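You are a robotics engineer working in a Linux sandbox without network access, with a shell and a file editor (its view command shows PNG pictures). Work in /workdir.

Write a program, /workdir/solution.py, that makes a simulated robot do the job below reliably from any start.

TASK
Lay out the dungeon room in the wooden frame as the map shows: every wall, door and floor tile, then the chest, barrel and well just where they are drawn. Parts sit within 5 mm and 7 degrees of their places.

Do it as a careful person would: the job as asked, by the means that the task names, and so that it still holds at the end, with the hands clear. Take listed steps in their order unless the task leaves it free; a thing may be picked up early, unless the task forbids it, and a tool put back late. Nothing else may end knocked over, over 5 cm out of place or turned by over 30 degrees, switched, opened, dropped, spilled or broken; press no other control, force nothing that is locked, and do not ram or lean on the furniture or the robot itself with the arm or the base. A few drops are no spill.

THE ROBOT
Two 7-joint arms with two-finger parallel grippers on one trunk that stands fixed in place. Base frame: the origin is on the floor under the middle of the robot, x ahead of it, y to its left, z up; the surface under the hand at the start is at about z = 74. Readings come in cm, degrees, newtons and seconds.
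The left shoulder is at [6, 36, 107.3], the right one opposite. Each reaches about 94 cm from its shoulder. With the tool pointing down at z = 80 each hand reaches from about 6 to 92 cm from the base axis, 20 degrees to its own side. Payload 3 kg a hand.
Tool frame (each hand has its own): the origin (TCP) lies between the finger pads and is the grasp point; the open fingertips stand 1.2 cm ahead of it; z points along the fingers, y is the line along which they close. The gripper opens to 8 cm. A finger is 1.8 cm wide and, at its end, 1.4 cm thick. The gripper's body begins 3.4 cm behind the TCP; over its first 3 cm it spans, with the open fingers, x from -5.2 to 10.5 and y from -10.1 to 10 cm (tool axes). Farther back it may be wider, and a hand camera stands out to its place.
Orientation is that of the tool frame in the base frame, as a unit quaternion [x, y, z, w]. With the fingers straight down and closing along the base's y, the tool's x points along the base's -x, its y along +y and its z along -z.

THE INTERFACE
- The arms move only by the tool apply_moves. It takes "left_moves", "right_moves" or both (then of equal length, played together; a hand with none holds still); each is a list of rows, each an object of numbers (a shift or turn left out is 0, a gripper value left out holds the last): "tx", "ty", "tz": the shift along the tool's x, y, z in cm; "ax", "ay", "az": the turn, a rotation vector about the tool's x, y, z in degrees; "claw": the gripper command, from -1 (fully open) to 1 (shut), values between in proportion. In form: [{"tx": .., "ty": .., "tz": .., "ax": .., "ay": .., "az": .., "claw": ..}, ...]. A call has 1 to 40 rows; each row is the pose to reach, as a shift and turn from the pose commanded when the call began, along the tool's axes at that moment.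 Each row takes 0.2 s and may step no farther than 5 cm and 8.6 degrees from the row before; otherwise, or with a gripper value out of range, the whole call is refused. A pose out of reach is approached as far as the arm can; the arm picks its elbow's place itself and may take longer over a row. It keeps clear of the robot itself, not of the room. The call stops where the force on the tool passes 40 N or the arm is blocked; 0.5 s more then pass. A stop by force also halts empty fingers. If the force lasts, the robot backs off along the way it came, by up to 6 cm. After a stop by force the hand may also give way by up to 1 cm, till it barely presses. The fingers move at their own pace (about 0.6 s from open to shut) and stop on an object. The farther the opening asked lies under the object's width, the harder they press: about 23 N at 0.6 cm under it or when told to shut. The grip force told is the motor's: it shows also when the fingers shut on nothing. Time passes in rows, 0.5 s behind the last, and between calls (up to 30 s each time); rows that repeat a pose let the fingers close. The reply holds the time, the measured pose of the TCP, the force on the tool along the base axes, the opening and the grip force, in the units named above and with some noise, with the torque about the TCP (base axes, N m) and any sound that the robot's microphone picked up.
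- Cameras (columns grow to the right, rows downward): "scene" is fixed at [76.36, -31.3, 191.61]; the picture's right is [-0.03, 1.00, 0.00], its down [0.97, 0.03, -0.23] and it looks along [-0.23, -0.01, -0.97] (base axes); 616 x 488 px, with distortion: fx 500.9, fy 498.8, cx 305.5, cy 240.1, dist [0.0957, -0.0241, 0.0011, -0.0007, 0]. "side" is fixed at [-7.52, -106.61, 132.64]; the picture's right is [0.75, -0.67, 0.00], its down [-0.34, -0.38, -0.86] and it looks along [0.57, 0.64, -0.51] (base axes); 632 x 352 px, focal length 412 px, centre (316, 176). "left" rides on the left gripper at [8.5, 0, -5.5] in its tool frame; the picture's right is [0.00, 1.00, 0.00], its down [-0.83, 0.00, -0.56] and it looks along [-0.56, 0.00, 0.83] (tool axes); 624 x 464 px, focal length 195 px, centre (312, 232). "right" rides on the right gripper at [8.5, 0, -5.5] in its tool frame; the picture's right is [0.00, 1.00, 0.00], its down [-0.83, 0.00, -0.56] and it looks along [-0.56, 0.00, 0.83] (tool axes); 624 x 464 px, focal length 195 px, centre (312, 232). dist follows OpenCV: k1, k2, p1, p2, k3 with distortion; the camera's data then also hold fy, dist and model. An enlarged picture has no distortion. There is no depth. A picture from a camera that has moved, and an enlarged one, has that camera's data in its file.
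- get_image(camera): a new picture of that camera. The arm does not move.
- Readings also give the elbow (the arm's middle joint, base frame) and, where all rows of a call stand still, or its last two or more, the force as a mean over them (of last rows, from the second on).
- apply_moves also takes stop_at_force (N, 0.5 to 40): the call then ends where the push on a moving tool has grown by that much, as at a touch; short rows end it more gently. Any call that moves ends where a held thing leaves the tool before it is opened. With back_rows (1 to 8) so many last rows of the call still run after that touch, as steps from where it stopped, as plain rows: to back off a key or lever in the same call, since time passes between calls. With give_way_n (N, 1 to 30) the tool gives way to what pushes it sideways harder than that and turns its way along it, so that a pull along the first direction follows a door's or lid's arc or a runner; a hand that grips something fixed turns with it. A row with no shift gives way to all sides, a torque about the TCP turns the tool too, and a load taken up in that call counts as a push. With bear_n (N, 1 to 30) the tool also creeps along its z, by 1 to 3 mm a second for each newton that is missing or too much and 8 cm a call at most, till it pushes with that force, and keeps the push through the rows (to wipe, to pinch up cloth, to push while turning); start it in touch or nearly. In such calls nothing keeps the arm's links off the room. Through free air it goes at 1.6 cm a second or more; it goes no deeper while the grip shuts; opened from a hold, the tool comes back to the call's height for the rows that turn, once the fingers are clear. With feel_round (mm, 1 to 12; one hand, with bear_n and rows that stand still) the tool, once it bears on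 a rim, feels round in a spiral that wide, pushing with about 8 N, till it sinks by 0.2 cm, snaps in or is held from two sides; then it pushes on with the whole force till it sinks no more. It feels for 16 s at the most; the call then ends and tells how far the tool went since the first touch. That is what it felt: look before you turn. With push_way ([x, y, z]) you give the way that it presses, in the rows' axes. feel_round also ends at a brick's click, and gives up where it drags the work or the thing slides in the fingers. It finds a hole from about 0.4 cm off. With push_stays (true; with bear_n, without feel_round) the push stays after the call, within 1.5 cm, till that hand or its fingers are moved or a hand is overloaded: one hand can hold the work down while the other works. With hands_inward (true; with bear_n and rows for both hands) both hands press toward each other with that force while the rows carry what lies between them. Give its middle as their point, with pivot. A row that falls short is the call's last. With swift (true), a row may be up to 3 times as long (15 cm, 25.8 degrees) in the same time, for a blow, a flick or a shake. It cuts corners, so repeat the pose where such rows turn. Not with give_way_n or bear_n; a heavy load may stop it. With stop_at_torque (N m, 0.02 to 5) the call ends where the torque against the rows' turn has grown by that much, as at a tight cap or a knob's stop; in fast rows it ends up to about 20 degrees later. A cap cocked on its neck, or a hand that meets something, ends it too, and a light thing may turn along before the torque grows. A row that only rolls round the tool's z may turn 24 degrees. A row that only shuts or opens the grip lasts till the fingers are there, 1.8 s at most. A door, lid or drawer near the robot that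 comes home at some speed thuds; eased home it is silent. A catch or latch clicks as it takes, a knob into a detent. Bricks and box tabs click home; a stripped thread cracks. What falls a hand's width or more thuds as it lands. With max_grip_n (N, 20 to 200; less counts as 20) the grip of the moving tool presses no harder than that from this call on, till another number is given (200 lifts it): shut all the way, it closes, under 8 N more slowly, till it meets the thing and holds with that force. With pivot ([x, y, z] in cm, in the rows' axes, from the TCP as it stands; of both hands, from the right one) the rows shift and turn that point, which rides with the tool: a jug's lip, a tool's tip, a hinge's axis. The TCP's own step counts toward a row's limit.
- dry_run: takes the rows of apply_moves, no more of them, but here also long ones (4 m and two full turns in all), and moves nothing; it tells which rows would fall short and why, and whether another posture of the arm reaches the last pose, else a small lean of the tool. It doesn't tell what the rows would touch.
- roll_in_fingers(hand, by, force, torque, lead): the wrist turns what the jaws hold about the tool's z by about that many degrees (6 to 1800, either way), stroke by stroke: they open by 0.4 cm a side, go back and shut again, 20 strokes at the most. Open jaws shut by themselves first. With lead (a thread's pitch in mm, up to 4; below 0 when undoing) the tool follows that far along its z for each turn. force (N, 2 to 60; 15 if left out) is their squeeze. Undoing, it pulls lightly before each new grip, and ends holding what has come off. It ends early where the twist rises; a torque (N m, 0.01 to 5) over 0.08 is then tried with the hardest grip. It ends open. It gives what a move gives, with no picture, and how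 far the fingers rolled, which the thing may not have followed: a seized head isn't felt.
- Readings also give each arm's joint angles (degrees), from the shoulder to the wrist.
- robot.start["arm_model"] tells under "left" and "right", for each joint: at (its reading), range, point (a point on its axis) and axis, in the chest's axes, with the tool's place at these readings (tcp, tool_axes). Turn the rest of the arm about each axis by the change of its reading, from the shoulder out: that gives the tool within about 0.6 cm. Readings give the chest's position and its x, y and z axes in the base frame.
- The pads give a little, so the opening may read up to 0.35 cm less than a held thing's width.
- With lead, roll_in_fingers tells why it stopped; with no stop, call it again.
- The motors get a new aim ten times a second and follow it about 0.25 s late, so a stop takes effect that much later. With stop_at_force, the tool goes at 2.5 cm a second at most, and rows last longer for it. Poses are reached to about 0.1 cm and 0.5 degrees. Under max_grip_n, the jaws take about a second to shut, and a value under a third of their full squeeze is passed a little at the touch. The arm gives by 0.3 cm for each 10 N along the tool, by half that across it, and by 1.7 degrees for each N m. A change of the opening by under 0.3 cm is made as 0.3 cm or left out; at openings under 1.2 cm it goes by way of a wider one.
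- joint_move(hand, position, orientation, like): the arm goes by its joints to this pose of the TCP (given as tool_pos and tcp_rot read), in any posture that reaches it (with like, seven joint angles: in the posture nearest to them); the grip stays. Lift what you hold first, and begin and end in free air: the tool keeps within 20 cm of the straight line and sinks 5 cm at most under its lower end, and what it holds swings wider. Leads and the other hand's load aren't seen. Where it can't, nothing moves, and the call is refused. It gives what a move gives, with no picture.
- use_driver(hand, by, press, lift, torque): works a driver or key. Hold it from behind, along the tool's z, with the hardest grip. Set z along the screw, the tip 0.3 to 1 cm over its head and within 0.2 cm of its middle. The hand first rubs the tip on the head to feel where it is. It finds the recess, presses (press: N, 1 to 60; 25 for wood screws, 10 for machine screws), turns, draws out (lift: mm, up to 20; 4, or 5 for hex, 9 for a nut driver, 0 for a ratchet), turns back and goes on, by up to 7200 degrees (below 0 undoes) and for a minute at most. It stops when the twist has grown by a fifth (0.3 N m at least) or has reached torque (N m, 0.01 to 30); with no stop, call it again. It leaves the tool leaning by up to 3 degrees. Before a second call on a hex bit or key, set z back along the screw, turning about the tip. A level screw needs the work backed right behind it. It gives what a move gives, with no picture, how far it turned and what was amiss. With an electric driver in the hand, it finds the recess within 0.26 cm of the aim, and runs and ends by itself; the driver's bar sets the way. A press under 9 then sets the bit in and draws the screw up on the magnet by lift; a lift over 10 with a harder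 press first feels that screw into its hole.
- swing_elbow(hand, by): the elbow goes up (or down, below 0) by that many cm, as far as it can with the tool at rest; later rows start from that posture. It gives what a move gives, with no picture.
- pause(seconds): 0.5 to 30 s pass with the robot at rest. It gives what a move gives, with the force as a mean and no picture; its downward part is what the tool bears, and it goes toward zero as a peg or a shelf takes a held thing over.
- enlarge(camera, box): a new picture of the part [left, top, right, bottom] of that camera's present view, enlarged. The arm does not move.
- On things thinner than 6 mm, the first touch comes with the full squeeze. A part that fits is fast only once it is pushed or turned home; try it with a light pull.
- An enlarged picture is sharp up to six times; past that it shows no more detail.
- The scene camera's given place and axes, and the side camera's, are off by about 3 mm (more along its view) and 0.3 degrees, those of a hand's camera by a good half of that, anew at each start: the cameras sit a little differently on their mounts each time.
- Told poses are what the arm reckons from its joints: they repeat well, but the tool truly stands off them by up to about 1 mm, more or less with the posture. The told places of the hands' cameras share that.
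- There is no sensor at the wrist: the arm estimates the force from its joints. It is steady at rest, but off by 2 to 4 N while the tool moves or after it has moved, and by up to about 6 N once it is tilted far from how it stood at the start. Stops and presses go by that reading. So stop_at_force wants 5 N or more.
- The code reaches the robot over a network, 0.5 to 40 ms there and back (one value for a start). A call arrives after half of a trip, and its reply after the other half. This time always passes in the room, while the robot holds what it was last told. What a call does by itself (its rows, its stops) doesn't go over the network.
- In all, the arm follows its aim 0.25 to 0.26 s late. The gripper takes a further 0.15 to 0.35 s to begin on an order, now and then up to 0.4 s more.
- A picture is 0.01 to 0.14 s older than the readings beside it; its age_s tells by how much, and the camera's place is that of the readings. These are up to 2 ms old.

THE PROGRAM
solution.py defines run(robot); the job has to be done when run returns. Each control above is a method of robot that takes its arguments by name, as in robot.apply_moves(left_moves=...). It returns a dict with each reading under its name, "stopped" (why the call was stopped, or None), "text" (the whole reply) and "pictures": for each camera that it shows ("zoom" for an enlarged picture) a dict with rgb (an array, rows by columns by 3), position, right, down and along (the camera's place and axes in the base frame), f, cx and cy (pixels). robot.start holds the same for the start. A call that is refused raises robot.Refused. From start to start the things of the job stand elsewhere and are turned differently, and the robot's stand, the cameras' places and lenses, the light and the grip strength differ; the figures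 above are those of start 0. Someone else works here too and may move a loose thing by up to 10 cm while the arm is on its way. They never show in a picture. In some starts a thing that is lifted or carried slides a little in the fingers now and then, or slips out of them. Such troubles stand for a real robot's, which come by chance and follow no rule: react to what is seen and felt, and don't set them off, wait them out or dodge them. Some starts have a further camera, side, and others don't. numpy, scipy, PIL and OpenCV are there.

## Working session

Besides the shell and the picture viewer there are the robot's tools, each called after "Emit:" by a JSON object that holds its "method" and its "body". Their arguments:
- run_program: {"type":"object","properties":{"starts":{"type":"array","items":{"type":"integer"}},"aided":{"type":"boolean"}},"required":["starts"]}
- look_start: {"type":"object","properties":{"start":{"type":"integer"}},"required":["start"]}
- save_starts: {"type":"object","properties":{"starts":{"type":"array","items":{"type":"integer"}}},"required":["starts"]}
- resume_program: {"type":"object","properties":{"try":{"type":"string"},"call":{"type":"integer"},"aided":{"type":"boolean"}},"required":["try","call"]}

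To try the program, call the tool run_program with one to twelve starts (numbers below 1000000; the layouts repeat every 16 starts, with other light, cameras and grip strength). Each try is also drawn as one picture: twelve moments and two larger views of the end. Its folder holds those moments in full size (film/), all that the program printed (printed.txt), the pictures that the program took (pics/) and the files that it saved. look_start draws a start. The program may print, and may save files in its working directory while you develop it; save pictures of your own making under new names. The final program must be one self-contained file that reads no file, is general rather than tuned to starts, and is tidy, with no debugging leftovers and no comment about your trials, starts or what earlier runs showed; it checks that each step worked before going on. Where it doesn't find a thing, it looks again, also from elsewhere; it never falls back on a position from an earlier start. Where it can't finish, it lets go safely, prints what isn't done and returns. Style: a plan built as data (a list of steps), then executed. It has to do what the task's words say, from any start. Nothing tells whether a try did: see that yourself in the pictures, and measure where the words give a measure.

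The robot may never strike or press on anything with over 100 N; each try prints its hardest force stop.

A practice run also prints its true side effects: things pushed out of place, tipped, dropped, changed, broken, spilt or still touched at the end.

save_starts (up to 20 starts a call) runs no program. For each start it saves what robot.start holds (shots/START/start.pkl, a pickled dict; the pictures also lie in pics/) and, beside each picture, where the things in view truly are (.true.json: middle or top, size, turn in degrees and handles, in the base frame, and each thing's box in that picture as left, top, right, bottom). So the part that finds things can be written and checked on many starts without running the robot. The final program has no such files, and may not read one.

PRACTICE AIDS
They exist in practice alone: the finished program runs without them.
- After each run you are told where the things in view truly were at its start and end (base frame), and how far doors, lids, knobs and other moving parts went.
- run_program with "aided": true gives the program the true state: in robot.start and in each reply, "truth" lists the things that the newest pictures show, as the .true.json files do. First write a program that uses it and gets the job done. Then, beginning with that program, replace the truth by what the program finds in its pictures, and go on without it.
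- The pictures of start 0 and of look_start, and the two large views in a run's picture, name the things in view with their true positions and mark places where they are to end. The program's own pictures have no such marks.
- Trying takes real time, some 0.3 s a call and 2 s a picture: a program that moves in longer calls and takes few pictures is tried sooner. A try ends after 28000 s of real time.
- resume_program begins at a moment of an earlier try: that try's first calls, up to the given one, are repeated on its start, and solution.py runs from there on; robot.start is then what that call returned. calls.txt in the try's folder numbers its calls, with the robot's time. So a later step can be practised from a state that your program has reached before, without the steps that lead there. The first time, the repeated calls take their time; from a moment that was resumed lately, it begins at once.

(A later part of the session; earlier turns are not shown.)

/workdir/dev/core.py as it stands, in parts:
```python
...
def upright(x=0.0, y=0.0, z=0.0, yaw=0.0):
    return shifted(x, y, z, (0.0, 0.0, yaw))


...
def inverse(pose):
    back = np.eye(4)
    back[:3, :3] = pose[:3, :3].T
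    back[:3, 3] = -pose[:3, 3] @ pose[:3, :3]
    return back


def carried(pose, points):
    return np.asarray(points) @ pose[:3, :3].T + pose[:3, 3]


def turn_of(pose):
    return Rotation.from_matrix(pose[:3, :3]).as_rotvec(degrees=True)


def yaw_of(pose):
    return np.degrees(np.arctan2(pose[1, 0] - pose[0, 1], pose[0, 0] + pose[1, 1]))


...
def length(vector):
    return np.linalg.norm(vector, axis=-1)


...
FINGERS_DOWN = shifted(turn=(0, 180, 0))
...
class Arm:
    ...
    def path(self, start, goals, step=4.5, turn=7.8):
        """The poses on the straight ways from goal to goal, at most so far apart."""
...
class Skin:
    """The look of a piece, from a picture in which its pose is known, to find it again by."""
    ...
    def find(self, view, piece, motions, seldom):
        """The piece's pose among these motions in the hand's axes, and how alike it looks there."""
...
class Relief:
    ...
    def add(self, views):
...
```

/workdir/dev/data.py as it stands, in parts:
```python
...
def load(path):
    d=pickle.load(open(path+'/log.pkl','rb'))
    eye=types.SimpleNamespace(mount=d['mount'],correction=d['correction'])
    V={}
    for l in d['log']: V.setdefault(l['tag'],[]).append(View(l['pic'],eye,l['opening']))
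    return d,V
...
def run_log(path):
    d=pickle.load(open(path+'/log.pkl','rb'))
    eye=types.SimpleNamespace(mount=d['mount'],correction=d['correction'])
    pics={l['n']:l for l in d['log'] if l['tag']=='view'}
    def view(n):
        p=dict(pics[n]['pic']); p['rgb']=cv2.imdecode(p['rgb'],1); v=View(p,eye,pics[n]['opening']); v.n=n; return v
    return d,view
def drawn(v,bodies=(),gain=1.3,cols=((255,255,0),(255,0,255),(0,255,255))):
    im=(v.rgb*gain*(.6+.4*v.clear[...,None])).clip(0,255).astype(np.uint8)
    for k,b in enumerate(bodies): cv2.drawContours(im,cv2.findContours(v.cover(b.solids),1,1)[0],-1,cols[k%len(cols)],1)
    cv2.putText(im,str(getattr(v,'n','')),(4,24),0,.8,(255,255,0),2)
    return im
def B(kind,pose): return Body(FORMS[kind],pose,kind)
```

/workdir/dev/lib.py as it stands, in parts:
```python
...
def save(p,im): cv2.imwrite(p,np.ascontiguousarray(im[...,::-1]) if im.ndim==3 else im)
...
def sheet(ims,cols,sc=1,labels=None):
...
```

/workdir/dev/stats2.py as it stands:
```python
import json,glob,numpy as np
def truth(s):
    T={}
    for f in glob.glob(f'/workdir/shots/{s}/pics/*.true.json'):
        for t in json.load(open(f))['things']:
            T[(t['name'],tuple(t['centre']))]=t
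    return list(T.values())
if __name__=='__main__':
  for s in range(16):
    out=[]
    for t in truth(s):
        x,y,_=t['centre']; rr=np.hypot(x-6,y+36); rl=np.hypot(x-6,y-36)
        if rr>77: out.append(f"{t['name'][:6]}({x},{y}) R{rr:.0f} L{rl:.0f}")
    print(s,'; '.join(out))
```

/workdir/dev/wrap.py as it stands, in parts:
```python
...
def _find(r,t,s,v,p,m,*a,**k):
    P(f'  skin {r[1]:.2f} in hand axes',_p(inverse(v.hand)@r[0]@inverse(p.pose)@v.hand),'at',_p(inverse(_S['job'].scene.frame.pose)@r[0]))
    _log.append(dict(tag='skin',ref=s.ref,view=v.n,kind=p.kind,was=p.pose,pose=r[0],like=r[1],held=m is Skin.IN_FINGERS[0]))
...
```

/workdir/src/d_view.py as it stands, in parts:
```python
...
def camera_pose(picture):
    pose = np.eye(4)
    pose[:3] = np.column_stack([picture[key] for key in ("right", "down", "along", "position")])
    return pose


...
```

View /workdir/runs/012_start0/film.png

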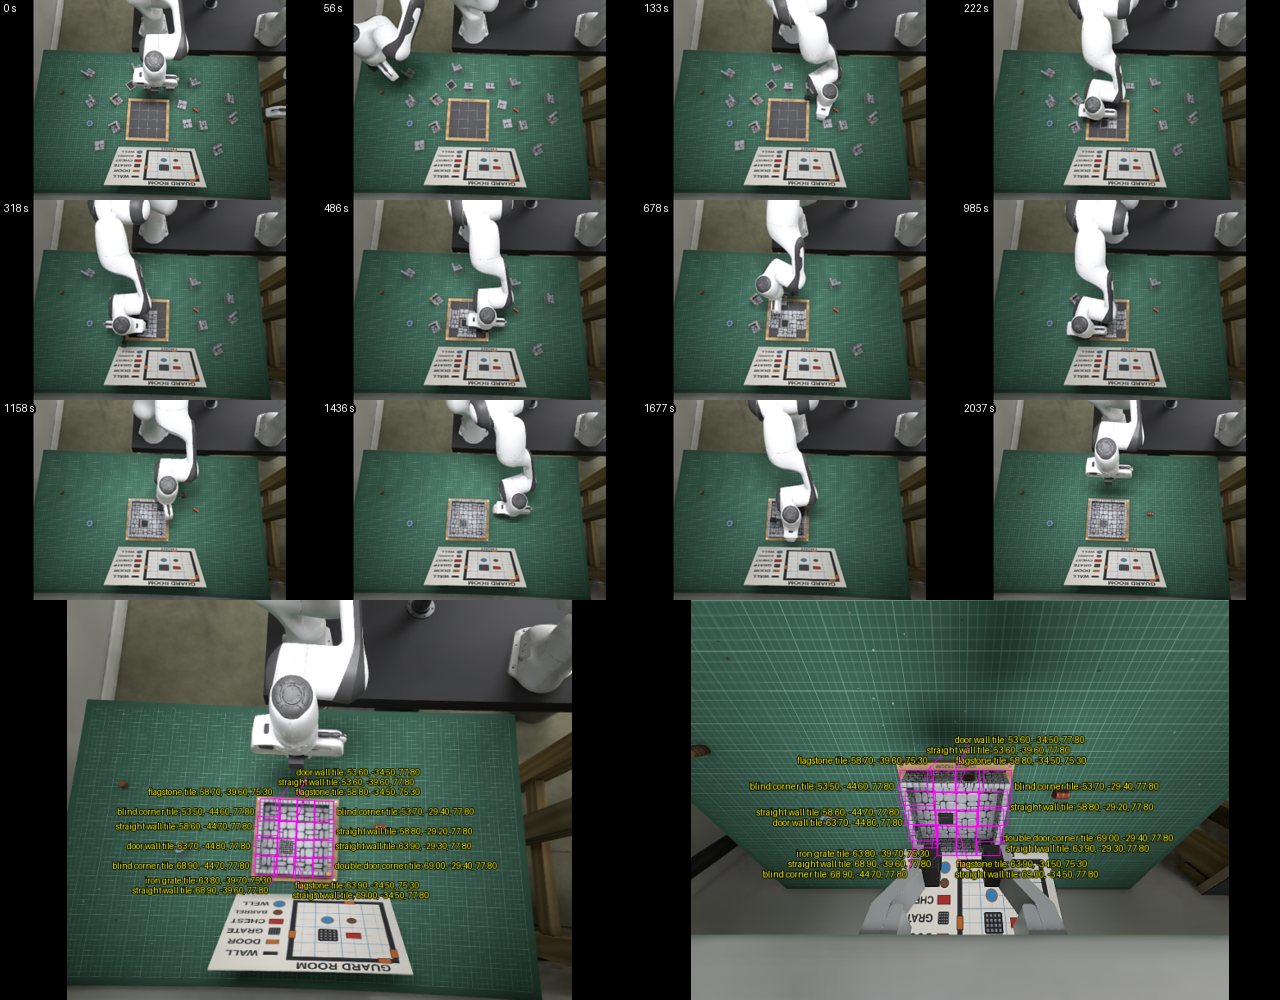

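```bash
cd /workdir && grep -v 'dry run\|  grip\|  fit [01].[89]\|  fit 1.00\|through \[\]' runs/012_start0/log.txt | sed 's/stopped in row \([0-9]*\) (right hand): the force on the tool changed by.*\[ *\([0-9. -]*\)\] \[/force r\1 \2 [/; s/ in hand axes//; s/  */ /g' | cut -c1-170 | sed -n '132,290p'; grep 'dry run' runs/012_start0/log.txt | head -3
```

```text
[658 p143] skin 0.62 [-0. 0.01 0.41 -0. -3.41 -0. ] at [-9.61 -4.93 1.67 0.78 6.58 90.21]
[664 p144] skin 0.59 [ 0. 0.01 0.12 0. -0.57 0. ] at [-7.76 -2.64 -0.22 -0.08 0.48 90.04]
[664 p144] seat False [-0.11 0.17 -0.22 0.26 0.36 0.04] [0.9, 1.3, -3.1]
[668 p145] skin 0.56 [-0. 0.01 0.07 0. -0.6 0. ] at [-9.57 -4.55 1.91 3.37 4.46 89.74]
[673 p146] skin 0.53 [ 0. 0.01 0.44 0. -3.74 -0. ] at [-7.49 -2.76 -0.42 -2.66 2.88 90.27]
[673 p146] seat False [-0.23 -0.1 -0.42 0.14 3.52 0.3 ] [-0.8, 2.3, -1.3]
[678 p147] skin 0.49 [ 0. 0.02 0.1 0. -0.4 -0. ] at [-9.65 -4.57 1.81 3.43 4.27 89.62]
[683 p148] skin 0.50 [ 0. 0.02 0.05 0. -0.21 0. ] at [-7.6 -2.55 -0.09 -0.27 -0.07 90.2 ]
[683 p148] seat True [-0.02 0.01 -0.09 -0.22 0.13 0.2 ] [-0.1, 0.9, -2.6]
[686 p149] skin 0.66 [ 0.8 -0.56 0.65 0. 0. -0.44] at [-8.15 -1.63 -0.5 -0.06 -0.06 90.64]
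[686 p149] STEP #26 picking up what fell
[686 p149] MOVE wall (53.0,-38.5,74.5 y90 t0) hand [ -0. -0. -90.] -> (38.3,-29.1,74.0 y120 t0) [ -0. -0. -60.] w1.06 c0.0 s0,0 way0.0 ASIDE
[691 p149] STOP force r3 51.02 -38.57 82.48 [-0.2, 0.8, -0.2] 2.18
[692 p149] TROUBLE the wall was not between the fingers [ 52.15 -38.56 76.12]
[692 p149] STEP #27 recovering
[716 p161] REVISE 4s at [ 52.1 -38.6 76.1] [150, 154, 158] ['wall(53.0,-38.5,74.5 y90 t0)->(52.6,-38.4,75.3 y89 t8)'] lost []
[716 p161] STEP #28 picking up what fell
[716 p161] MOVE wall (52.6,-38.4,75.3 y89 t8) hand [ 0. 8. -1.] -> (39.1,-29.1,74.0 y90 t0) [-0. -0. 0.] w5.08 c0.6 s0.0,0 way0.0 ASIDE
[738 p161] STOP force r9 37.76 -29.08 77.43 [-1.2, 0.0, -1.6] 5.07
[740 p162] STEP #29 the wall at (-7.6, -2.5)
[740 p162] MOVE wall (39.3,-29.0,74.0 y91 t0) hand [ 0. 0. 91.] -> (53.5,-39.4,74.9 y90 t0) [ 0. -0. 90.] w1.06 c0.0 s0,0 way0.0 
[752 p164] STOP stopped in row 12 (right hand): the held thing left the tool; the commanded pose is now the measured one [ 50.41 -41.3 82.82] [-1.0, 0.0, -0.4] 0.0
[752 p164] TROUBLE the wall slipped out of the fingers [ 51.21 -41.34 79.22]
[752 p164] STEP #30 recovering
[778 p176] REVISE 3s at [ 51.2 -41.3 79.2] [165, 169, 173] ['wall(51.9,-41.3,77.5 y90 t5)->(47.2,-38.5,74.0 y84 t3)'] lost []
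[778 p176] STEP #31 picking up what fell
[778 p176] MOVE wall (47.2,-38.5,74.0 y84 t3) hand [ 0. -3. -96.] -> (38.3,-29.1,74.0 y120 t0) [ -0. -0. -60.] w1.06 c0.0 s0,0 way0.0 ASIDE
[795 p176] STOP force r10 36.66 -30.11 79.01 [-1.9, 0.2, -0.6] 1.09
[798 p177] STEP #32 the wall at (-7.6, -2.5)
[798 p177] MOVE wall (38.5,-29.3,74.0 y120 t0) hand [ 0. 0. 120.] -> (53.5,-39.4,74.9 y90 t0) [ 0. -0. 90.] w1.06 c0.0 s0,0 way0.0 
[814 p180] skin 0.83 [-0.06 0. -0. 0. -0.09 -0. ] at [-9.55 -4.44 2.02 4.06 3.76 90.38]
[820 p181] skin 0.87 [-0.07 0. 0.03 -0. 0.3 0. ] at [-7.59 -2.45 -0.06 -0.17 0.28 89.67]
[820 p181] seat True [ 0.08 -0. -0.06 0.07 0.29 -0.33] [0.0, 2.1, 1.5]
[823 p182] skin 0.85 [ 0. 0. -0. -0. -0. 0.27] at [-7.59 -2.46 -0. -0. 0. 89.4 ]
[823 p182] STEP #33 the door at (-7.6, 2.5)
[823 p182] MOVE door (76.5,1.7,74.0 y119 t0) hand [ 0. 0. 119.] -> (53.6,-34.4,74.9 y90 t0) [ 0. -0. 90.] w1.06 c0.0 s0,0 way0.0 
[838 p185] skin 0.83 [-0.04 0. -0.03 0. -0.14 0. ] at [-9.69 4.67 1.89 3.89 3.64 89.94]
[844 p186] skin 0.61 [-0. 0. -0.09 -0. -0.59 0. ] at [-7.52 2.58 0.1 0.38 -0.8 89.69]
[844 p186] seat True [ 0.05 -0.07 0.1 -0.27 -0.76 -0.31] [-1.7, 1.5, 2.6]
[850 p187] skin 0.61 [-0.03 -0.04 0. 0. 0. 0. ] at [-7.48 2.61 -0. -0. 0. 89.69]
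[850 p187] STEP #34 the corner at (7.6, -7.6)
[850 p187] MOVE corner (66.2,-54.8,74.0 y29 t0) hand [ -0. -0. -61.] -> (68.7,-44.5,74.9 y180 t0) [ 0. -0. 90.] w1.06 c0.0 s0,0 way0.0 
[867 p190] skin 0.63 [-0.11 0. 0.1 -0. 0.36 0. ] at [ 9.63 -9.53 1.93 0.28 0.52 179.56]
[874 p190] STOP force r20 70.78 -44.28 80.86 [-1.2, 1.8, 0.8] 1.09
[874 p191] skin 0.65 [-0.05 0. -0.08 -0. 0.06 -0. ] at [ 7.6 -7.66 0.79 -0.33 -0.28 -179.48]
[874 p191] seat False [-0.01 0.07 0.79 0.18 -0.21 0.52] [-1.2, 1.8, 0.8]
[880 p192] skin 0.60 [-0.11 0. 0.06 -0. 0.1 0. ] at [ 9.55 -9.52 1.91 0.57 -0.46 -179.89]
[886 p193] skin 0.56 [-0.2 -0. 0.15 0. 2.05 0. ] at [ 7.73 -7.62 -0.26 0.26 3.02 179.63]
[886 p193] seat False [-0.14 0.03 -0.26 1.93 -0.16 -0.34] [-0.1, 2.0, 0.3]
[891 p194] skin 0.50 [-0.06 0. -0.11 0. -2.01 -0. ] at [ 9.55 -9.32 2.12 0.23 3.43 -179.93]
[898 p194] SHORT [ 70.74 -44.25 80.25 -127.47 126.4 1.51] [ 70.9 -44.27 80.75 127.81 -126.73 -1.98] [-17.4, 40.3, 10.8, 101.4, -9.7, 40.3, -92.0] clock: 897.7
left_tool_pos: [29.95, 34.03, 112.0]
left_tcp_rot: [0.0, 1.0, 0.0, 0.0]
left_ft_force: [0.6, -1.9, -0.8]
left_wrist_torque: [0.25, 0.01, -0.11]
left_opening: 7.99
left_finger_force: 0.0
l
[898 p195] skin 0.57 [-0.05 0. -0.11 -0. 0.33 0. ] at [ 7.61 -7.5 0.54 -0.85 -0.72 -179.98]
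[898 p195] seat False [-0.02 -0.09 0.54 0.46 -0.54 0.01] [-2.3, 1.4, 6.0]
[903 p196] skin 0.53 [-0.1 0.01 0.03 -0. -0.2 -0. ] at [ 9.42 -9.45 1.49 0.33 0.82 -179.97]
[909 p197] skin 0.51 [-0.2 0.01 0.17 0. 1.69 0. ] at [ 7.66 -7.53 -0.28 0.55 -2.63 -179.89]
[909 p197] seat False [-0.07 -0.06 -0.28 1.68 0.35 0.09] [-0.5, 2.3, -3.1]
[915 p197] TROUBLE the corner does not go down [ 70.65 -46.59 76.95]
[915 p197] STEP #35 recovering
[925 p198] STEP #36 recovering
[953 p210] REVISE 0s at [ 70.6 -46.6 77. ] [199, 203, 207] [] lost []
[953 p210] STEP #37 the corner at (7.6, -7.6)
[953 p210] MOVE corner (48.4,-71.4,74.0 y180 t0) hand [-0. -0. -0.] -> (68.7,-44.5,74.9 y180 t0) [-0. -0. -0.] w1.06 c0.0 s0,0 way0.0 
[970 p213] skin 0.85 [-0. 0. 0.02 0. -0.09 0. ] at [ 9.55 -9.58 2.03 0.51 0. -179.76]
[975 p213] STOP force r20 68.39 -46.6 80.88 [-0.6, 3.0, -2.1] 1.09
[975 p214] skin 0.69 [-0. 0. -0.05 -0. 1.86 -0. ] at [ 7.49 -7.59 0.83 3.45 -0.4 179.82]
[975 p214] seat False [ 0.1 -0. 0.83 -0.26 -2.2 -0.15] [-0.6, 3.0, -2.1]
[979 p215] skin 0.85 [ 0.08 0. -0.04 0. -0.7 -0. ] at [ 9.49 -9.57 2.03 -1.65 0.3 179.93]
[985 p216] skin 0.63 [-0. 0. -0.01 -0. 0.48 -0. ] at [ 7.71 -7.68 0.01 0.46 0.35 179.99]
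[985 p216] seat True [-0.12 0.09 0.01 0.23 -0.29 -0.01] [-0.8, 1.9, -1.5]
[989 p217] skin 0.67 [-0.07 0.04 -0. 0. -0. 0.05] at [ 7.79 -7.65 0. -0. -0. 179.94]
[989 p217] STEP #38 the door corner at (7.6, 7.6)
[989 p217] MOVE door corner (50.7,-55.3,74.0 y133 t0) hand [ 0. -0. 43.] -> (68.7,-29.4,74.9 y-90 t0) [ 0. 0. 180.] w1.06 c0.0 s0,0 way0.0 
[1006 p220] skin 0.44 [-0.21 0. 0.22 0. 0.67 -0. ] at [ 9.26 9.72 1.75 0.5 -0.19 -89.59]
[1012 p220] STOP force r21 68.59 -27.31 80.72 [-1.1, 3.7, -1.8] 1.09
[1012 p221] skin 0.32 [-0.21 0. 0.1 -0. -0.13 0. ] at [ 7.42 7.5 0.37 -0.54 0.06 -90.11]
[1012 p221] seat False [ 0.09 -0.17 0.37 -0.38 -0.31 -0.11] [-1.1, 3.7, -1.8]
[1016 p222] skin 0.28 [-0.14 0. 0.15 0. 0.48 0. ] at [ 9.43 9.61 1.94 0.69 -0.22 -90.07]
[1022 p223] skin 0.29 [-0.19 0.01 0.16 0. 0.68 0. ] at [ 7.6 7.63 -0.01 0.49 -0.98 -90.13]
[1022 p223] seat True [-0.04 0.01 -0.01 0.94 -0.31 -0.13] [-3.4, -1.2, 4.8]
[1026 p224] skin 0.46 [ 0.03 -0.03 0. 0. -0. -0.01] at [ 7.63 7.67 -0. 0. 0. -90.13]
[1026 p224] STEP #39 the corner at (-7.6, -7.6)
[1026 p224] MOVE corner (30.6,-44.7,74.0 y-159 t0) hand [ 0. 0. 111.] -> (53.5,-44.5,74.9 y90 t0) [-0. -0. -0.] w1.06 c0.0 s0,0 way0.0 
[1043 p227] skin 0.67 [ 0.07 0. -0.09 0. -0.14 -0. ] at [-9.57 -9.57 2.08 -0.31 0.28 90.13]
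[1049 p227] STOP force r19 54.03 -46.54 80.88 [-0.6, 0.1, -2.7] 1.09
[1049 p228] skin 0.58 [ 0.07 0. -0.08 -0. -0.61 0. ] at [-7.69 -7.59 0.98 -0.33 -0.57 90.18]
[1049 p228] seat False [-0. 0.1 0.98 -0.57 -0.15 0.18] [-0.6, 0.1, -2.7]
[1053 p229] skin 0.59 [-0. 0. 0.02 -0. 0.42 0. ] at [-9.55 -9.6 1.96 0.26 0.25 89.71]
[1059 p229] STOP force r20 53.97 -46.54 80.02 [0.5, 2.6, -0.3] 1.09
[1059 p230] skin 0.63 [-0.03 0. 0.04 -0. 0.27 0. ] at [-7.78 -7.64 0.05 0.41 0.46 90.24]
[1059 p230] seat True [-0.05 0.19 0.05 0.55 0.03 0.24] [0.5, 2.6, -0.3]
[1062 p231] skin 0.58 [-0.09 0.08 -0. 0. 0. 0.08] at [-7.69 -7.56 -0. -0. 0. 90.17]
[1062 p231] STEP #40 the corner at (-7.6, 7.6)
[1062 p231] MOVE corner (38.4,-10.8,74.0 y-161 t0) hand [ 0. -0. 19.] -> (53.6,-29.3,74.9 y-0 t0) [ 0. 0. 180.] w1.06 c0.0 s0,0 way0.0 
[1078 p234] skin 0.61 [-0.21 0. 0.25 0. -1.07 -0. ] at [-9.79 9.67 1.72 -0.15 1.09 0.17]
[1084 p235] skin 0.35 [ 0. 0. 0.22 -0. -3.44 -0. ] at [-7.95 7.54 -0.29 -0.13 3.66 0.12]
[1084 p235] seat False [-0.36 -0.05 -0.29 -0.13 3.66 0.12] [0.1, 2.0, -1.4]
[1089 p236] skin 0.41 [-0. 0. 0.9 -0. -7.95 0. ] at [-10.32 9.61 1.28 0.05 8.26 0.14]
[1095 p237] skin 0.31 [ 0. 0.01 0.45 -0. -6.68 0. ] at [-8.62 7.69 -0.5 0.1 6.88 -0.05]
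[1095 p237] seat False [-1.03 0.1 -0.5 0.1 6.88 -0.05] [-5.9, 2.8, 0.7]
[1100 p238] skin 0.35 [ 0. 0.01 0.07 -0. -1.29 0. ] at [-9.46 9.63 1.97 0.05 0.71 -0.1 ]
[1106 p239] skin 0.32 [ 0. 0.01 0.23 -0. -6.77 0. ] at [-8.61 7.53 -0.26 -0.05 7.59 -0.07]
[1106 p239] seat False [-1.02 -0.06 -0.26 -0.05 7.59 -0.07] [-6.9, 2.5, -0.4]
[1110 p240] skin 0.30 [ 0.01 0.01 -0.02 0. -0.33 0. ] at [-9.35 9.51 2.03 -0.21 -0.41 -0.03]
[1115 p240] STOP force r14 52.99 -26.24 83.18 [-2.7, 2.5, -2.5] 1.09
[1115 p241] skin 0.25 [ 0.01 0.01 -0.03 0. -0.75 -0. ] at [-8.28 8.15 0.88 0.41 0.9 0.12]
[1115 p241] seat False [-0.69 0.56 0.88 0.41 0.9 0.12] [-2.7, 2.5, -2.5]
[1119 p241] TROUBLE the corner does not go down [ 51.61 -27.29 76.93]
[1119 p241] STEP #41 recovering
[1122 p241] SHORT [ 38.18 -24.8 83.2 -174.73 -0.25 -42.93] [ 39.33 -24.18 83.21 174.65 0.18 42.59] [-129.0, -12.2, 162.6, 173.8, 23.7, -30.4, -168.6] clock: 1121.8
left_tool_pos: [29.98, 34.0, 112.0]
left_tcp_rot: [0.0, 1.0, 0.0, 0.0]
left_ft_force: [0.5, -2.0, -0.4]
left_wrist_torque: [0.08, -0.09, 0.03]
left_opening: 7.99
left_finger_force: 0.1
l
[1122 p241] TROUBLE the hand fell short [ 39.33 -24.18 83.21]
[1122 p241] STEP #42 recovering
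[1129 p242] fit 0.23 moved [-0.73 0.26 17.17]
[1129 p242] TROUBLE the corner is not where it was seen [ 36.16 -22.58 76.15]
[1129 p242] STEP #43 recovering
[1161 p254] REVISE 6s at [ 51.6 -27.3 76.9] [243, 247, 251] ['corner(36.6,-23.1,74.0 y0 t0)->(38.1,-22.4,74.0 y0 t0)'] lost []
[1161 p254] STEP #44 recovering
[1198 p266] REVISE 0s at [ 39.3 -24.2 83.2] [255, 259, 263] [] lost []
[1198 p266] STEP #45 recovering
[1226 p278] REVISE 0s at [ 36.2 -22.6 76.2] [267, 271, 275] [] lost []
[1226 p278] STEP #46 the corner at (-7.6, 7.6)
[1226 p278] MOVE corner (38.1,-22.4,74.0 y0 t0) hand [ 0. 0. 90.] -> (53.6,-29.3,74.9 y-0 t0) [ 0. -0. 90.] w1.06 c0.0 s0,0 way0.0 
[1243 p281] skin 0.83 [-0.08 0. 0.03 -0. 0.22 -0. ] at [-9.62 9.66 1.94 -0.24 0. -0.16]
[1250 p282] skin 0.61 [ 0. 0. -0.06 0. -0.47 0. ] at [-7.59 7.6 0.02 0.18 -0.13 0.37]
[1250 p282] seat True [-0. 0.01 0.02 0.18 -0.13 0.37] [-2.0, 2.3, -0.4]
[1253 p283] skin 0.66 [-0.02 -0.02 0. 0. 0. -0.06] at [-7.57 7.63 -0. 0. -0. 0.43]
[1253 p283] STEP #47 the chest at (2.6, 2.6)
[1253 p283] MOVE chest (54.7,-9.5,74.0 y60 t0) hand [ -0. -0. -30.] -> (63.7,-34.4,75.8 y90 t0) [-0. -0. -0.] w2.96 c0.0 s0,0 way0.6 
[1269 p286] skin 0.30 [-0. 0. -0.05 -0. 1.44 -0. ] at [ 2.46 2.55 2.97 0.95 1. 89.55]
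[1274 p287] skin 0.34 [-0. 0. -0.07 -0. -3.9 0. ] at [ 2.76 2.62 1.03 -3.16 -3.18 90.27]
[1274 p287] seat True [ 0.03 -0.17 0.13 -4.03 -0.02 0.31] [-0.1, 2.6, 0.6]
[1279 p288] skin 0.13 [-0.09 0.01 -0. 0. -0. 0.39] at [ 2.85 2.63 0.9 0.01 -0.01 89.92]
[1279 p288] TROUBLE the chest is not where it was left [ 63.83 -34.38 76.84]
[1279 p288] STEP #48 recovering
[1307 p300] REVISE 3s at [ 63.8 -34.4 76.8] [289, 293, 297] ['chest(63.9,-34.3,75.8 y90 t0)->(64.3,-34.2,76.0 y-71 t23)'] lost []
[1307 p300] STEP #49 picking up what fell
[1307 p300] MOVE chest (64.3,-34.2,76.0 y-71 t23) hand [-7. -2. 17.] -> (57.0,-13.4,74.0 y0 t0) [-23. 0. 90.] w2.96 c3.8 s0.0,0 way0.0 ASIDE
[1330 p300] TROUBLE the chest was not between the fingers [ 63.94 -34.1 76.92]
[1330 p300] STEP #50 recovering
[1364 p312] REVISE 2s at [ 63.9 -34.1 76.9] [301, 305, 309] ['chest(64.3,-34.2,76.0 y-71 t23)->(65.3,-35.1,77.3 y-79 t117)'] lost []
[1364 p312] STEP #51 picking up what fell
[1364 p312] MOVE chest (65.3,-35.1,77.3 y-79 t117) hand [ 0. -5. 10.] -> (58.0,-13.4,74.9 y-90 t90) [ 0. 23. -0.] w2.96 c0.9 s0.0,0 way0.0 ASIDE
[1389 p312] STOP force r8 57.82 -13.38 76.22 [-0.2, -0.8, 0.1] 2.92
[1392 p312] TROUBLE the chest is let go on its edge or side [ 56.96 -13.32 74.97]
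[1392 p312] STEP #52 recovering
[1420 p324] REVISE 3s at [ 57. -13.3 75. ] [313, 317, 321] ['chest(58.0,-13.4,74.9 y-90 t90)->(56.2,-13.3,74.0 y91 t0)'] lost []
[181 p35]   dry run refuses [ 62.55 -14.37  75.45] [  0.     0.   100.51] 18.2 from [ 63.57 -38.76  82.62] [  4.7    0.64 -90.24] right hand would fall short: row 5, 6 (row 5: joint 7 at its end (1 is at the shoulder); short by 1.8 cm and 115.0 degrees; another posture of the arm reaches the last pose)
[243 p47]   dry run refuses [ 46.91 -87.12  76.1 ] [ -0.     0.   -95.82] 13.5 from [ 58.58 -43.31  79.4 ] [-0.08 -0.08 89.84] right hand would fall short: row 5, 6 (row 5: joint 7 at its end (1 is at the shoulder); short by 1.9 cm and 66.0 degrees; another posture of the arm reaches the last pose)
[243 p47]   dry run refuses [ 64.44 -69.3   76.1 ] [ -0.     0.   -91.74] 10.2 from [ 58.58 -43.31  79.4 ] [-0.08 -0.08 89.84] right hand would fall short: row 5, 6 (row 5: joint 7 at its end (1 is at the shoulder); short by 0.9 cm and 52.0 degrees; another posture of the arm reaches the last pose)
```

```bash
cd /workdir && cat > dev/t24.py <<'E'
from data import *
d,view=run_log(glob.glob('runs/'+sys.argv[1]+'*')[0])
sk={l['view']:l for l in d['log'] if l['tag']=='skin'}
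ims=[]
for n in map(int,sys.argv[2:]):
    if n in sk: l=sk[n]; ims.append(drawn(view(n),[B(l['kind'],l['pose'])],1.1))
    else:
        l=next(l for l in sk.values() if l['ref'][0]==n); ims.append(drawn(view(n),[B(l['kind'],l['ref'][1])],1.1))
lib.save('dev/o.png',lib.sheet(ims,4,0.75))
E
python dev/t24.py 012 233 234 235 236 30 31 32 34 285 286 287 288
```

```text
(no output)
```

View /workdir/dev/o.png

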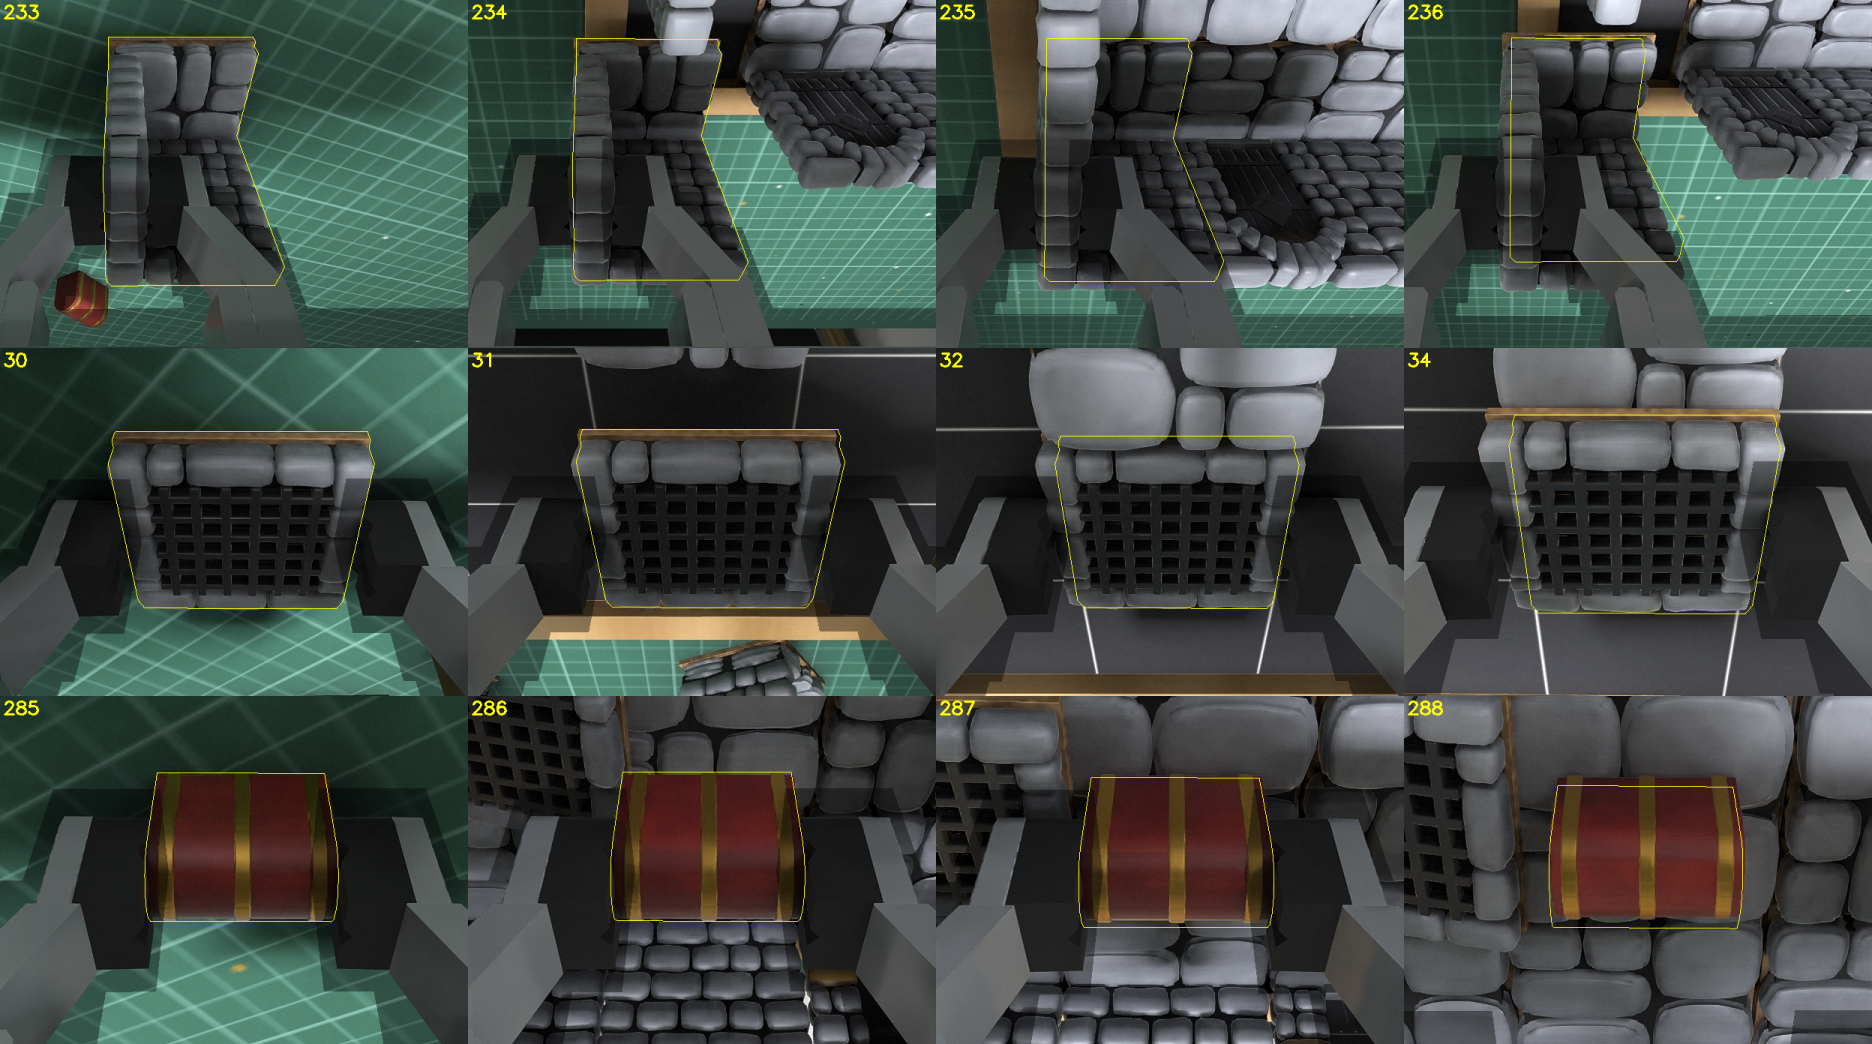

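```bash
cd /workdir && cat > dev/t25.py <<'E'
from data import *
d,view=run_log(glob.glob('runs/'+sys.argv[1]+'*')[0])
print(d['mount'].round(4)); print(d['correction'][:3,3].round(3),turn_of(d['correction']).round(3))
seen=set()
for l in d['log']:
    if l['tag']=='skin' and l['held'] and l['ref'][0] not in seen:
        seen.add(l['ref'][0]); r=view(l['ref'][0]); v=view(l['view'])
        arm=l['was']@inverse(l['ref'][1])@r.hand; m=inverse(arm)@v.told
        print(l['view'],round(yaw_of(arm@FINGERS_DOWN)),arm[:3,3].round(0),'mount',m[:3,3].round(3),'base offset to nominal',(v.told[:3,3]-carried(arm,(8.5,0,-5.5))).round(3),turn_of(inverse(d['mount'])@m).round(2))
E
python dev/t25.py 012 | head -40; cat runs/012_start0/pics/*zoom*.json 2>/dev/null | head -c 600; ls runs/012_start0/pics | head -3; du -sh runs/012_start0
```

```text
[[ 0.0004 -0.8273 -0.5618  8.52  ]
 [ 1.      0.0006 -0.0002  0.04  ]
 [ 0.0004 -0.5618  0.8273 -5.56  ]
 [ 0.      0.      0.      1.    ]]
[-0.101  0.062 -0.057] [-0.07   0.021  0.136]
26 89 [ 64. -34.  78.] mount [ 8.473  0.062 -5.572] base offset to nominal [-0.061  0.027  0.071] [-0.07 -0.04  0.02]
31 -90 [ 64. -40.  78.] mount [ 8.531 -0.019 -5.6  ] base offset to nominal [-0.02   0.029  0.1  ] [ 0.01 -0.04 -0.  ]
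38 -1 [ 58. -34.  78.] mount [ 8.532  0.033 -5.546] base offset to nominal [-0.033  0.032  0.046] [-0.08  0.08  0.09]
43 0 [ 59. -42.  78.] mount [ 8.542  0.036 -5.584] base offset to nominal [-0.041  0.034  0.083] [-0.01  0.07  0.  ]
50 90 [ 72. -41.  82.] mount [ 8.453  0.023 -5.605] base offset to nominal [-0.03   0.047  0.103] [-0.03  0.01  0.03]
55 90 [ 72. -32.  82.] mount [ 8.466  0.003 -5.57 ] base offset to nominal [-0.008  0.037  0.068] [-0.09 -0.    0.13]
60 179 [ 66. -48.  82.] mount [ 8.505 -0.054 -5.565] base offset to nominal [0.006 0.062 0.06 ] [-0.04 -0.05  0.04]
95 0 [ 66. -48.  82.] mount [ 8.551  0.049 -5.574] base offset to nominal [-0.05   0.053  0.069] [0.04 0.06 0.06]
100 1 [ 57. -48.  82.] mount [ 8.527  0.034 -5.569] base offset to nominal [-0.028  0.039  0.066] [-0.06  0.08  0.02]
105 0 [ 66. -26.  82.] mount [ 8.524  0.062 -5.603] base offset to nominal [-0.023  0.052  0.108] [0.07 0.01 0.02]
110 180 [ 57. -26.  82.] mount [ 8.48  -0.078 -5.578] base offset to nominal [-0.024  0.072  0.084] [-0.04  0.06  0.02]
116 -180 [ 57. -26.  82.] mount [ 8.457 -0.056 -5.589] base offset to nominal [-0.043  0.049  0.094] [-0.05  0.03  0.04]
136 0 [ 57. -26.  82.] mount [ 8.538  0.053 -5.599] base offset to nominal [-0.037  0.042  0.102] [0.02 0.05 0.01]
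141 -90 [ 50. -42.  82.] mount [ 8.558 -0.036 -5.553] base offset to nominal [-0.034  0.056  0.055] [-0.06 -0.    0.  ]
180 90 [ 50. -41.  82.] mount [ 8.467  0.032 -5.555] base offset to nominal [-0.026  0.036  0.056] [-0.1  -0.01 -0.06]
185 90 [ 50. -32.  82.] mount [ 8.467  0.01  -5.57 ] base offset to nominal [-0.003  0.032  0.071] [-0.09  0.09  0.08]
190 90 [ 73. -46.  82.] mount [ 8.463  0.005 -5.562] base offset to nominal [-0.002  0.039  0.063] [-0.03  0.05  0.02]
213 0 [ 70. -49.  82.] mount [ 8.551  0.04  -5.553] base offset to nominal [-0.051  0.037  0.053] [-0.09  0.02  0.1 ]
220 -179 [ 70. -25.  82.] mount [ 8.488 -0.046 -5.578] base offset to nominal [-0.014  0.046  0.078] [0.   0.04 0.09]
227 0 [ 52. -48.  82.] mount [ 8.538  0.047 -5.577] base offset to nominal [-0.039  0.047  0.077] [-0.05  0.01  0.07]
234 -180 [ 52. -25.  82.] mount [ 8.48  -0.036 -5.564] base offset to nominal [-0.023  0.038  0.064] [-0.06 -0.03 -0.09]
281 89 [ 50. -28.  82.] mount [ 8.476  0.036 -5.574] base offset to nominal [-0.034  0.026  0.073] [0.03 0.06 0.  ]
286 0 [ 64. -34.  80.] mount [ 8.533  0.028 -5.605] base offset to nominal [-0.032  0.028  0.107] [-0.    0.1   0.02]
327 0 [ 64. -34.  80.] mount [ 8.498  0.04  -5.575] base offset to nominal [0.002 0.038 0.074] [0.02 0.05 0.06]
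345 179 [ 64. -34.  80.] mount [ 8.496 -0.048 -5.602] base offset to nominal [-0.004  0.051  0.102] [-0.08  0.    0.07]
378 89 [ 64. -34.  80.] mount [ 8.457  0.01  -5.585] base offset to nominal [-0.009  0.047  0.083] [ 0.01  0.14 -0.  ]
407 90 [ 64. -34.  80.] mount [ 8.484  0.008 -5.574] base offset to nominal [-0.007  0.015  0.074] [-0.06  0.05 -0.02]
412 89 [ 64. -34.  80.] mount [ 8.482  0.017 -5.55 ] base offset to nominal [-0.014  0.02   0.05 ] [-0.06  0.11  0.06]
417 1 [ 64. -34.  80.] mount [ 8.547  0.034 -5.572] base offset to nominal [-0.047  0.033  0.071] [ 0.01  0.07 -0.04]
447 -90 [ 64. -34.  80.] mount [ 8.551 -0.017 -5.562] base offset to nominal [-0.019  0.053  0.062] [-0.06 -0.04  0.03]
451 89 [ 64. -34.  80.] mount [ 8.48   0.009 -5.567] base offset to nominal [-0.01   0.018  0.069] [-0.06  0.09 -0.  ]
{"position": [39.48, -35.98, 107.57], "right": [-0.0007, 1.0, 0.0004], "down": [0.8269, 0.0003, 0.5623], "along": [0.5623, 0.0008, -0.8269], "f": 291.2, "cx": 312.0, "cy": 346.1, "age_s": 0.083}{"position": [60.77, -28.29, 94.55], "right": [1.0, 0.0006, -0.0004], "down": [0.0007, -0.8277, 0.5612], "along": [-0.0001, -0.5612, -0.8277], "f": 323.9, "cx": 312.0, "cy": 362.3, "age_s": 0.106}{"position": [51.86, -36.87, 97.81], "right": [-0.0012, 1.0, 0.0019], "down": [0.994, 0.0011, 0.1091], "along": [0.1091, 0.0021, -0.994], "f": 431.2, "cx": 312.0, "cy": 125.9, "age_s": 0.111}{"position": [52.28000_left.json
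000_left.png
000_right.json
412M	runs/012_start0
```

```bash
cd /workdir && rm -rf runs/012_start0/pics/*zoom* runs/00[789]*/pics/*zoom*; df -h . | tail -1; python - <<'E'
import sys; sys.path.insert(0,'dev')
from data import *
for s in range(0,16,2):
    st=pickle.load(open(f'shots/{s}/start.pkl','rb')); o=[]
    for h in ('right','left'):
        T=np.eye(4); T[:3,:3]=Rotation.from_quat(st[h+'_tcp_rot']).as_matrix(); T[:3,3]=st[h+'_tool_pos']
        m=inverse(T)@camera_pose(st['pictures'][h]); o.append((m[:3,3].round(2),turn_of(m).round(2),st['pictures'][h]['f']))
    print(s,*o)
print(st['arm_model']['right']['range'])
E
cat > dev/t26.py <<'E'
from data import *
import time
d,view=run_log(glob.glob('runs/'+sys.argv[1]+'*')[0]); Fi=inverse(d['frame'])
last=None
def p6(T): return np.r_[T[:3,3],turn_of(T)].round(2)
for l in d['log']:
    if l['tag']!='skin' or (sys.argv[2:] and not int(sys.argv[2])<=l['view']<=int(sys.argv[3])): continue
    if l['ref'][0]!=last:
        last=l['ref'][0]; r=view(last); ref=B(l['kind'],l['ref'][1]); sk=Skin(r,ref); held=inverse(r.hand)@ref.pose; cur=ref.pose; print(); print(last,l['kind'],end=': ')
    v=view(l['view'])
    if l['held']:
        b=B(l['kind'],v.hand@held); cur,like=sk.find(v,b,*Skin.IN_FINGERS); m=p6(inverse(v.hand)@cur@inverse(held)); print(f'{like:.2f}{m[[0,2,4]]}'.replace('  ',' '),end=' ')
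    else:
        b=B(l['kind'],upright(*cur[:2,3],l['was'][2,3],yaw_of(cur)) if length(cur[:3,3]-l['was'][:3,3])<1.5 else l['was']); pose,like=sk.find(v,b,*Skin.LET_GO); print(f'| {like:.2f}{p6(inverse(b.pose)@pose)[[0,1,2,5]]}'.replace('  ',' '),end=' ')
E
python dev/t26.py 012
```

```text
/dev/vda        252G  2.2G   79G   3% /
0 (array([ 8.52,  0.04, -5.56]), array([-26.76, -26.78,  87.05]), 195.1) (array([ 8.44,  0.03, -5.51]), array([-26.81, -26.79,  87.08]), 195.1)
2 (array([ 8.46,  0.07, -5.59]), array([-26.82, -26.68,  87.02]), 195.1) (array([ 8.46, -0.04, -5.49]), array([-26.87, -26.7 ,  87.02]), 195.1)
4 (array([ 8.54,  0.03, -5.54]), array([-26.75, -26.84,  87.08]), 195.1) (array([ 8.49,  0.08, -5.53]), array([-26.71, -26.83,  87.09]), 195.1)
6 (array([ 8.52, -0.03, -5.57]), array([-26.82, -26.83,  87.05]), 195.1) (array([ 8.57,  0.  , -5.48]), array([-26.81, -26.85,  87.06]), 195.1)
8 (array([ 8.53, -0.05, -5.57]), array([-26.92, -26.85,  87.01]), 195.1) (array([ 8.59,  0.03, -5.52]), array([-26.82, -26.86,  87.06]), 195.1)
10 (array([ 8.46, -0.06, -5.6 ]), array([-26.78, -26.81,  87.12]), 195.1) (array([ 8.59, -0.08, -5.48]), array([-26.72, -26.87,  87.13]), 195.1)
12 (array([ 8.52,  0.05, -5.58]), array([-26.79, -26.8 ,  87.17]), 195.1) (array([ 8.4 , -0.01, -5.49]), array([-26.82, -26.71,  87.1 ]), 195.1)
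14 (array([ 8.49, -0.05, -5.58]), array([-26.92, -26.79,  87.02]), 195.1) (array([ 8.6 ,  0.03, -5.5 ]), array([-26.91, -26.77,  86.89]), 195.1)
[[-164.0, 164.0], [-99.0, 99.0], [-164.0, 164.0], [6.0, 174.0], [-164.0, 164.0], [-33.0, 179.0], [-209.0, 119.0]]

25 flagstone: 0.78[-0.  -0.01 -0.22] 0.84[-0.  -0.  -0.21] | 0.77[-0.02 0.01 -0.  -0.18] 
30 grate: 0.90[-0.  -0.01 -0.04] 0.76[-0.  -0.01 0.21] 0.89[-0.  -0.01 -0.01] 0.90[-0.  -0.01 -0.03] | 0.47[-0.04 -0.2  0.63 -0. ] 
37 flagstone: 0.30[ 0.  -0.  1.42] 0.29[ 0.  -0.01 0.58] | 0.28[-0.01 -0.04 0.  0.61] 
42 flagstone: 0.79[0.  0.02 0.48] 0.84[0.  0.02 0.4 ] | 0.81[0.3 0.09 0.  0.15] 
46 flagstone: | 0.93[-0.15 0.  0.  -0.4 ] 
49 wall: 0.83[-0.  0.01 -0.05] 0.85[-0.  -0.  0.08] | 0.82[ 0.01 0.03 -0.  -0.14] 
54 wall: 0.82[0.  0.  0.08] 0.69[ 0.  -0.01 0.16] | 0.65[ 0.01 0.01 0.  -0.23] 
59 door: 0.83[-0.  0.02 -0.14] 0.81[-0.  0.01 -0.07] 0.83[-0.  0.01 -0.04] 0.80[-0.  -0.  1.87] 0.82[-0.  -0.  1.92] 0.66[-0.  -0.03 3.24] 0.71[-0.  -0.02 3.34] 0.73[-0. -0.  4.6] 
94 door: 0.90[-0.  -0.  -0.25] 0.88[-0.  -0.01 -0.16] | 0.88[-0.06 -0.01 -0.  -0.06] 
99 wall: 0.88[-0.  -0.  -0.05] 0.88[-0.  -0.01 0.11] | 0.87[-0.04 -0.01 0.  0.12] 
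104 wall: 0.77[-0.  0.01 0.12] 0.83[-0.  0.  0.1] | 0.79[ 0.01 -0.  -0.  -0.13] 
109 wall: 0.82[ 0.  0.05 -0.5 ] 0.63[ 0.  0.04 -0.32] | 0.59[ 0.03 -0.09 0.  -0.79] 
115 wall: 0.80[ 0.  -0.  0.06] 0.73[0. 0. 0.] 0.80[0.  0.01 0.05] 0.75[ 0.  0.01 -0.04] | 0.54[-0.3 -0.05 -0.04 -0.05] 
135 wall: 0.91[ 0.  0.  -0.04] 0.90[-0.03 0.04 0.13] | 0.83[-0.04 0.  -0.  -0.14] 
140 wall: 0.78[-0.  0.04 -0.19] 0.79[-0.  0.02 -0.03] 0.79[-0.  0.04 -0.16] 0.80[-0.  0.03 -0.16] 0.79[-0.  0.05 -0.16] 0.80[-0.  0.03 -0.11] 0.80[-0.04 0.08 0.2 ] 0.79[-0.  0.04 -0.15] | 0.66[ 0.92 0.55 -0.5  0.43] 
179 wall: 0.83[0.  0.01 0.05] 0.87[0.  0.01 0.09] | 0.85[ 0.01 -0.01 -0.  -0.22] 
184 door: 0.83[-0.  0.01 -0.01] 0.62[-0.  0.  0.01] | 0.61[-0.01 -0.04 -0.  -0.05] 
189 corner: 0.64[-0.  0.04 0.24] 0.65[ 0.02 -0.  0.17] 0.63[0.02 0.01 0.26] 0.64[-0.  0.02 0.31] 0.61[0.02 0.  0.15] 0.60[ 0.04 -0.06 0.01] 0.64[ 0.03 -0.01 0.2 ] 0.65[-0.  0.01 0.2 ] 
212 corner: 0.85[-0.  0.01 -0.06] 0.74[-0.  -0.01 1.46] 0.85[-0.  0.  1.24] 0.64[-0.  -0.01 1.5 ] | 0.67[-0.06 -0.02 0.  0.08] 
219 door corner: 0.57[-0.01 0.02 -0.28] 0.45[-0.02 -0.  -1.16] 0.52[-0.  -0.02 -1.43] 0.57[-0.  -0.03 -1.57] | 0.46[ 0.29 -0.25 0.01 0.21] 
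226 corner: 0.68[ 0.04 -0.04 -0.01] 0.64[ 0.04 -0.07 -0.33] 0.68[ 0.05 -0.06 -0.16] 0.66[ 0.03 -0.03 -0.05] | 0.58[ 0.06 -0.07 -0.  0.1 ] 
233 corner: 0.70[ 0.  0.03 -0.28] 0.53[ 0.  0.01 -0.13] 0.73[ 0.  0.03 -0.25] 0.61[-0.08 0.05 -4.01] 0.71[-0.08 0.06 -3.93] 0.56[ 0.  -0.07 -11.14] 0.68[ -0.11  0.02 -10.49] 0.62[ -0.13  0.03 -11.75] 
280 corner: 0.84[ 0.  0.01 -0.04] 0.63[ 0.  0.01 -0.05] | 0.66[ 0.04 0.02 -0.  0.05] 
285 chest: 0.31[-0.  -0.01 1.34] 0.34[-0.  -0.04 -2.47] | 0.13[ 0.01 -0.08 0.  -0.5 ] 
326 chest: 0.30[-0.  -0.02 -0.87] 0.36[-0.  -0.03 -1.1 ] | 0.06[ 0.03 -0.22 0.  -0.01] 
344 chest: 0.01[-0.  -0.28 5.95] 
377 chest: 0.27[-0.  -0.  0.22] 0.29[-0.  -0.  0.21] | -0.35[0.02 0.1 0.  3.45] 
406 chest: 0.48[ 0.  -0.  0.07] -0.05[0. 0. 0.1] 
411 chest: 0.27[-0.  -0.  -0.08] -0.08[-1.73 1.15 -9.67] 
416 chest: 0.34[-0.  -0.01 0.52] 0.44[-0.  -0.03 -3.13] | 0.16[ 0.03 -0.14 0.  -0.09] 
446 chest: 0.04[ 0.  0.02 -0. ] 
450 chest: 0.37[0.  0.  0.15] 0.24[0.  0.  0.03] 
```

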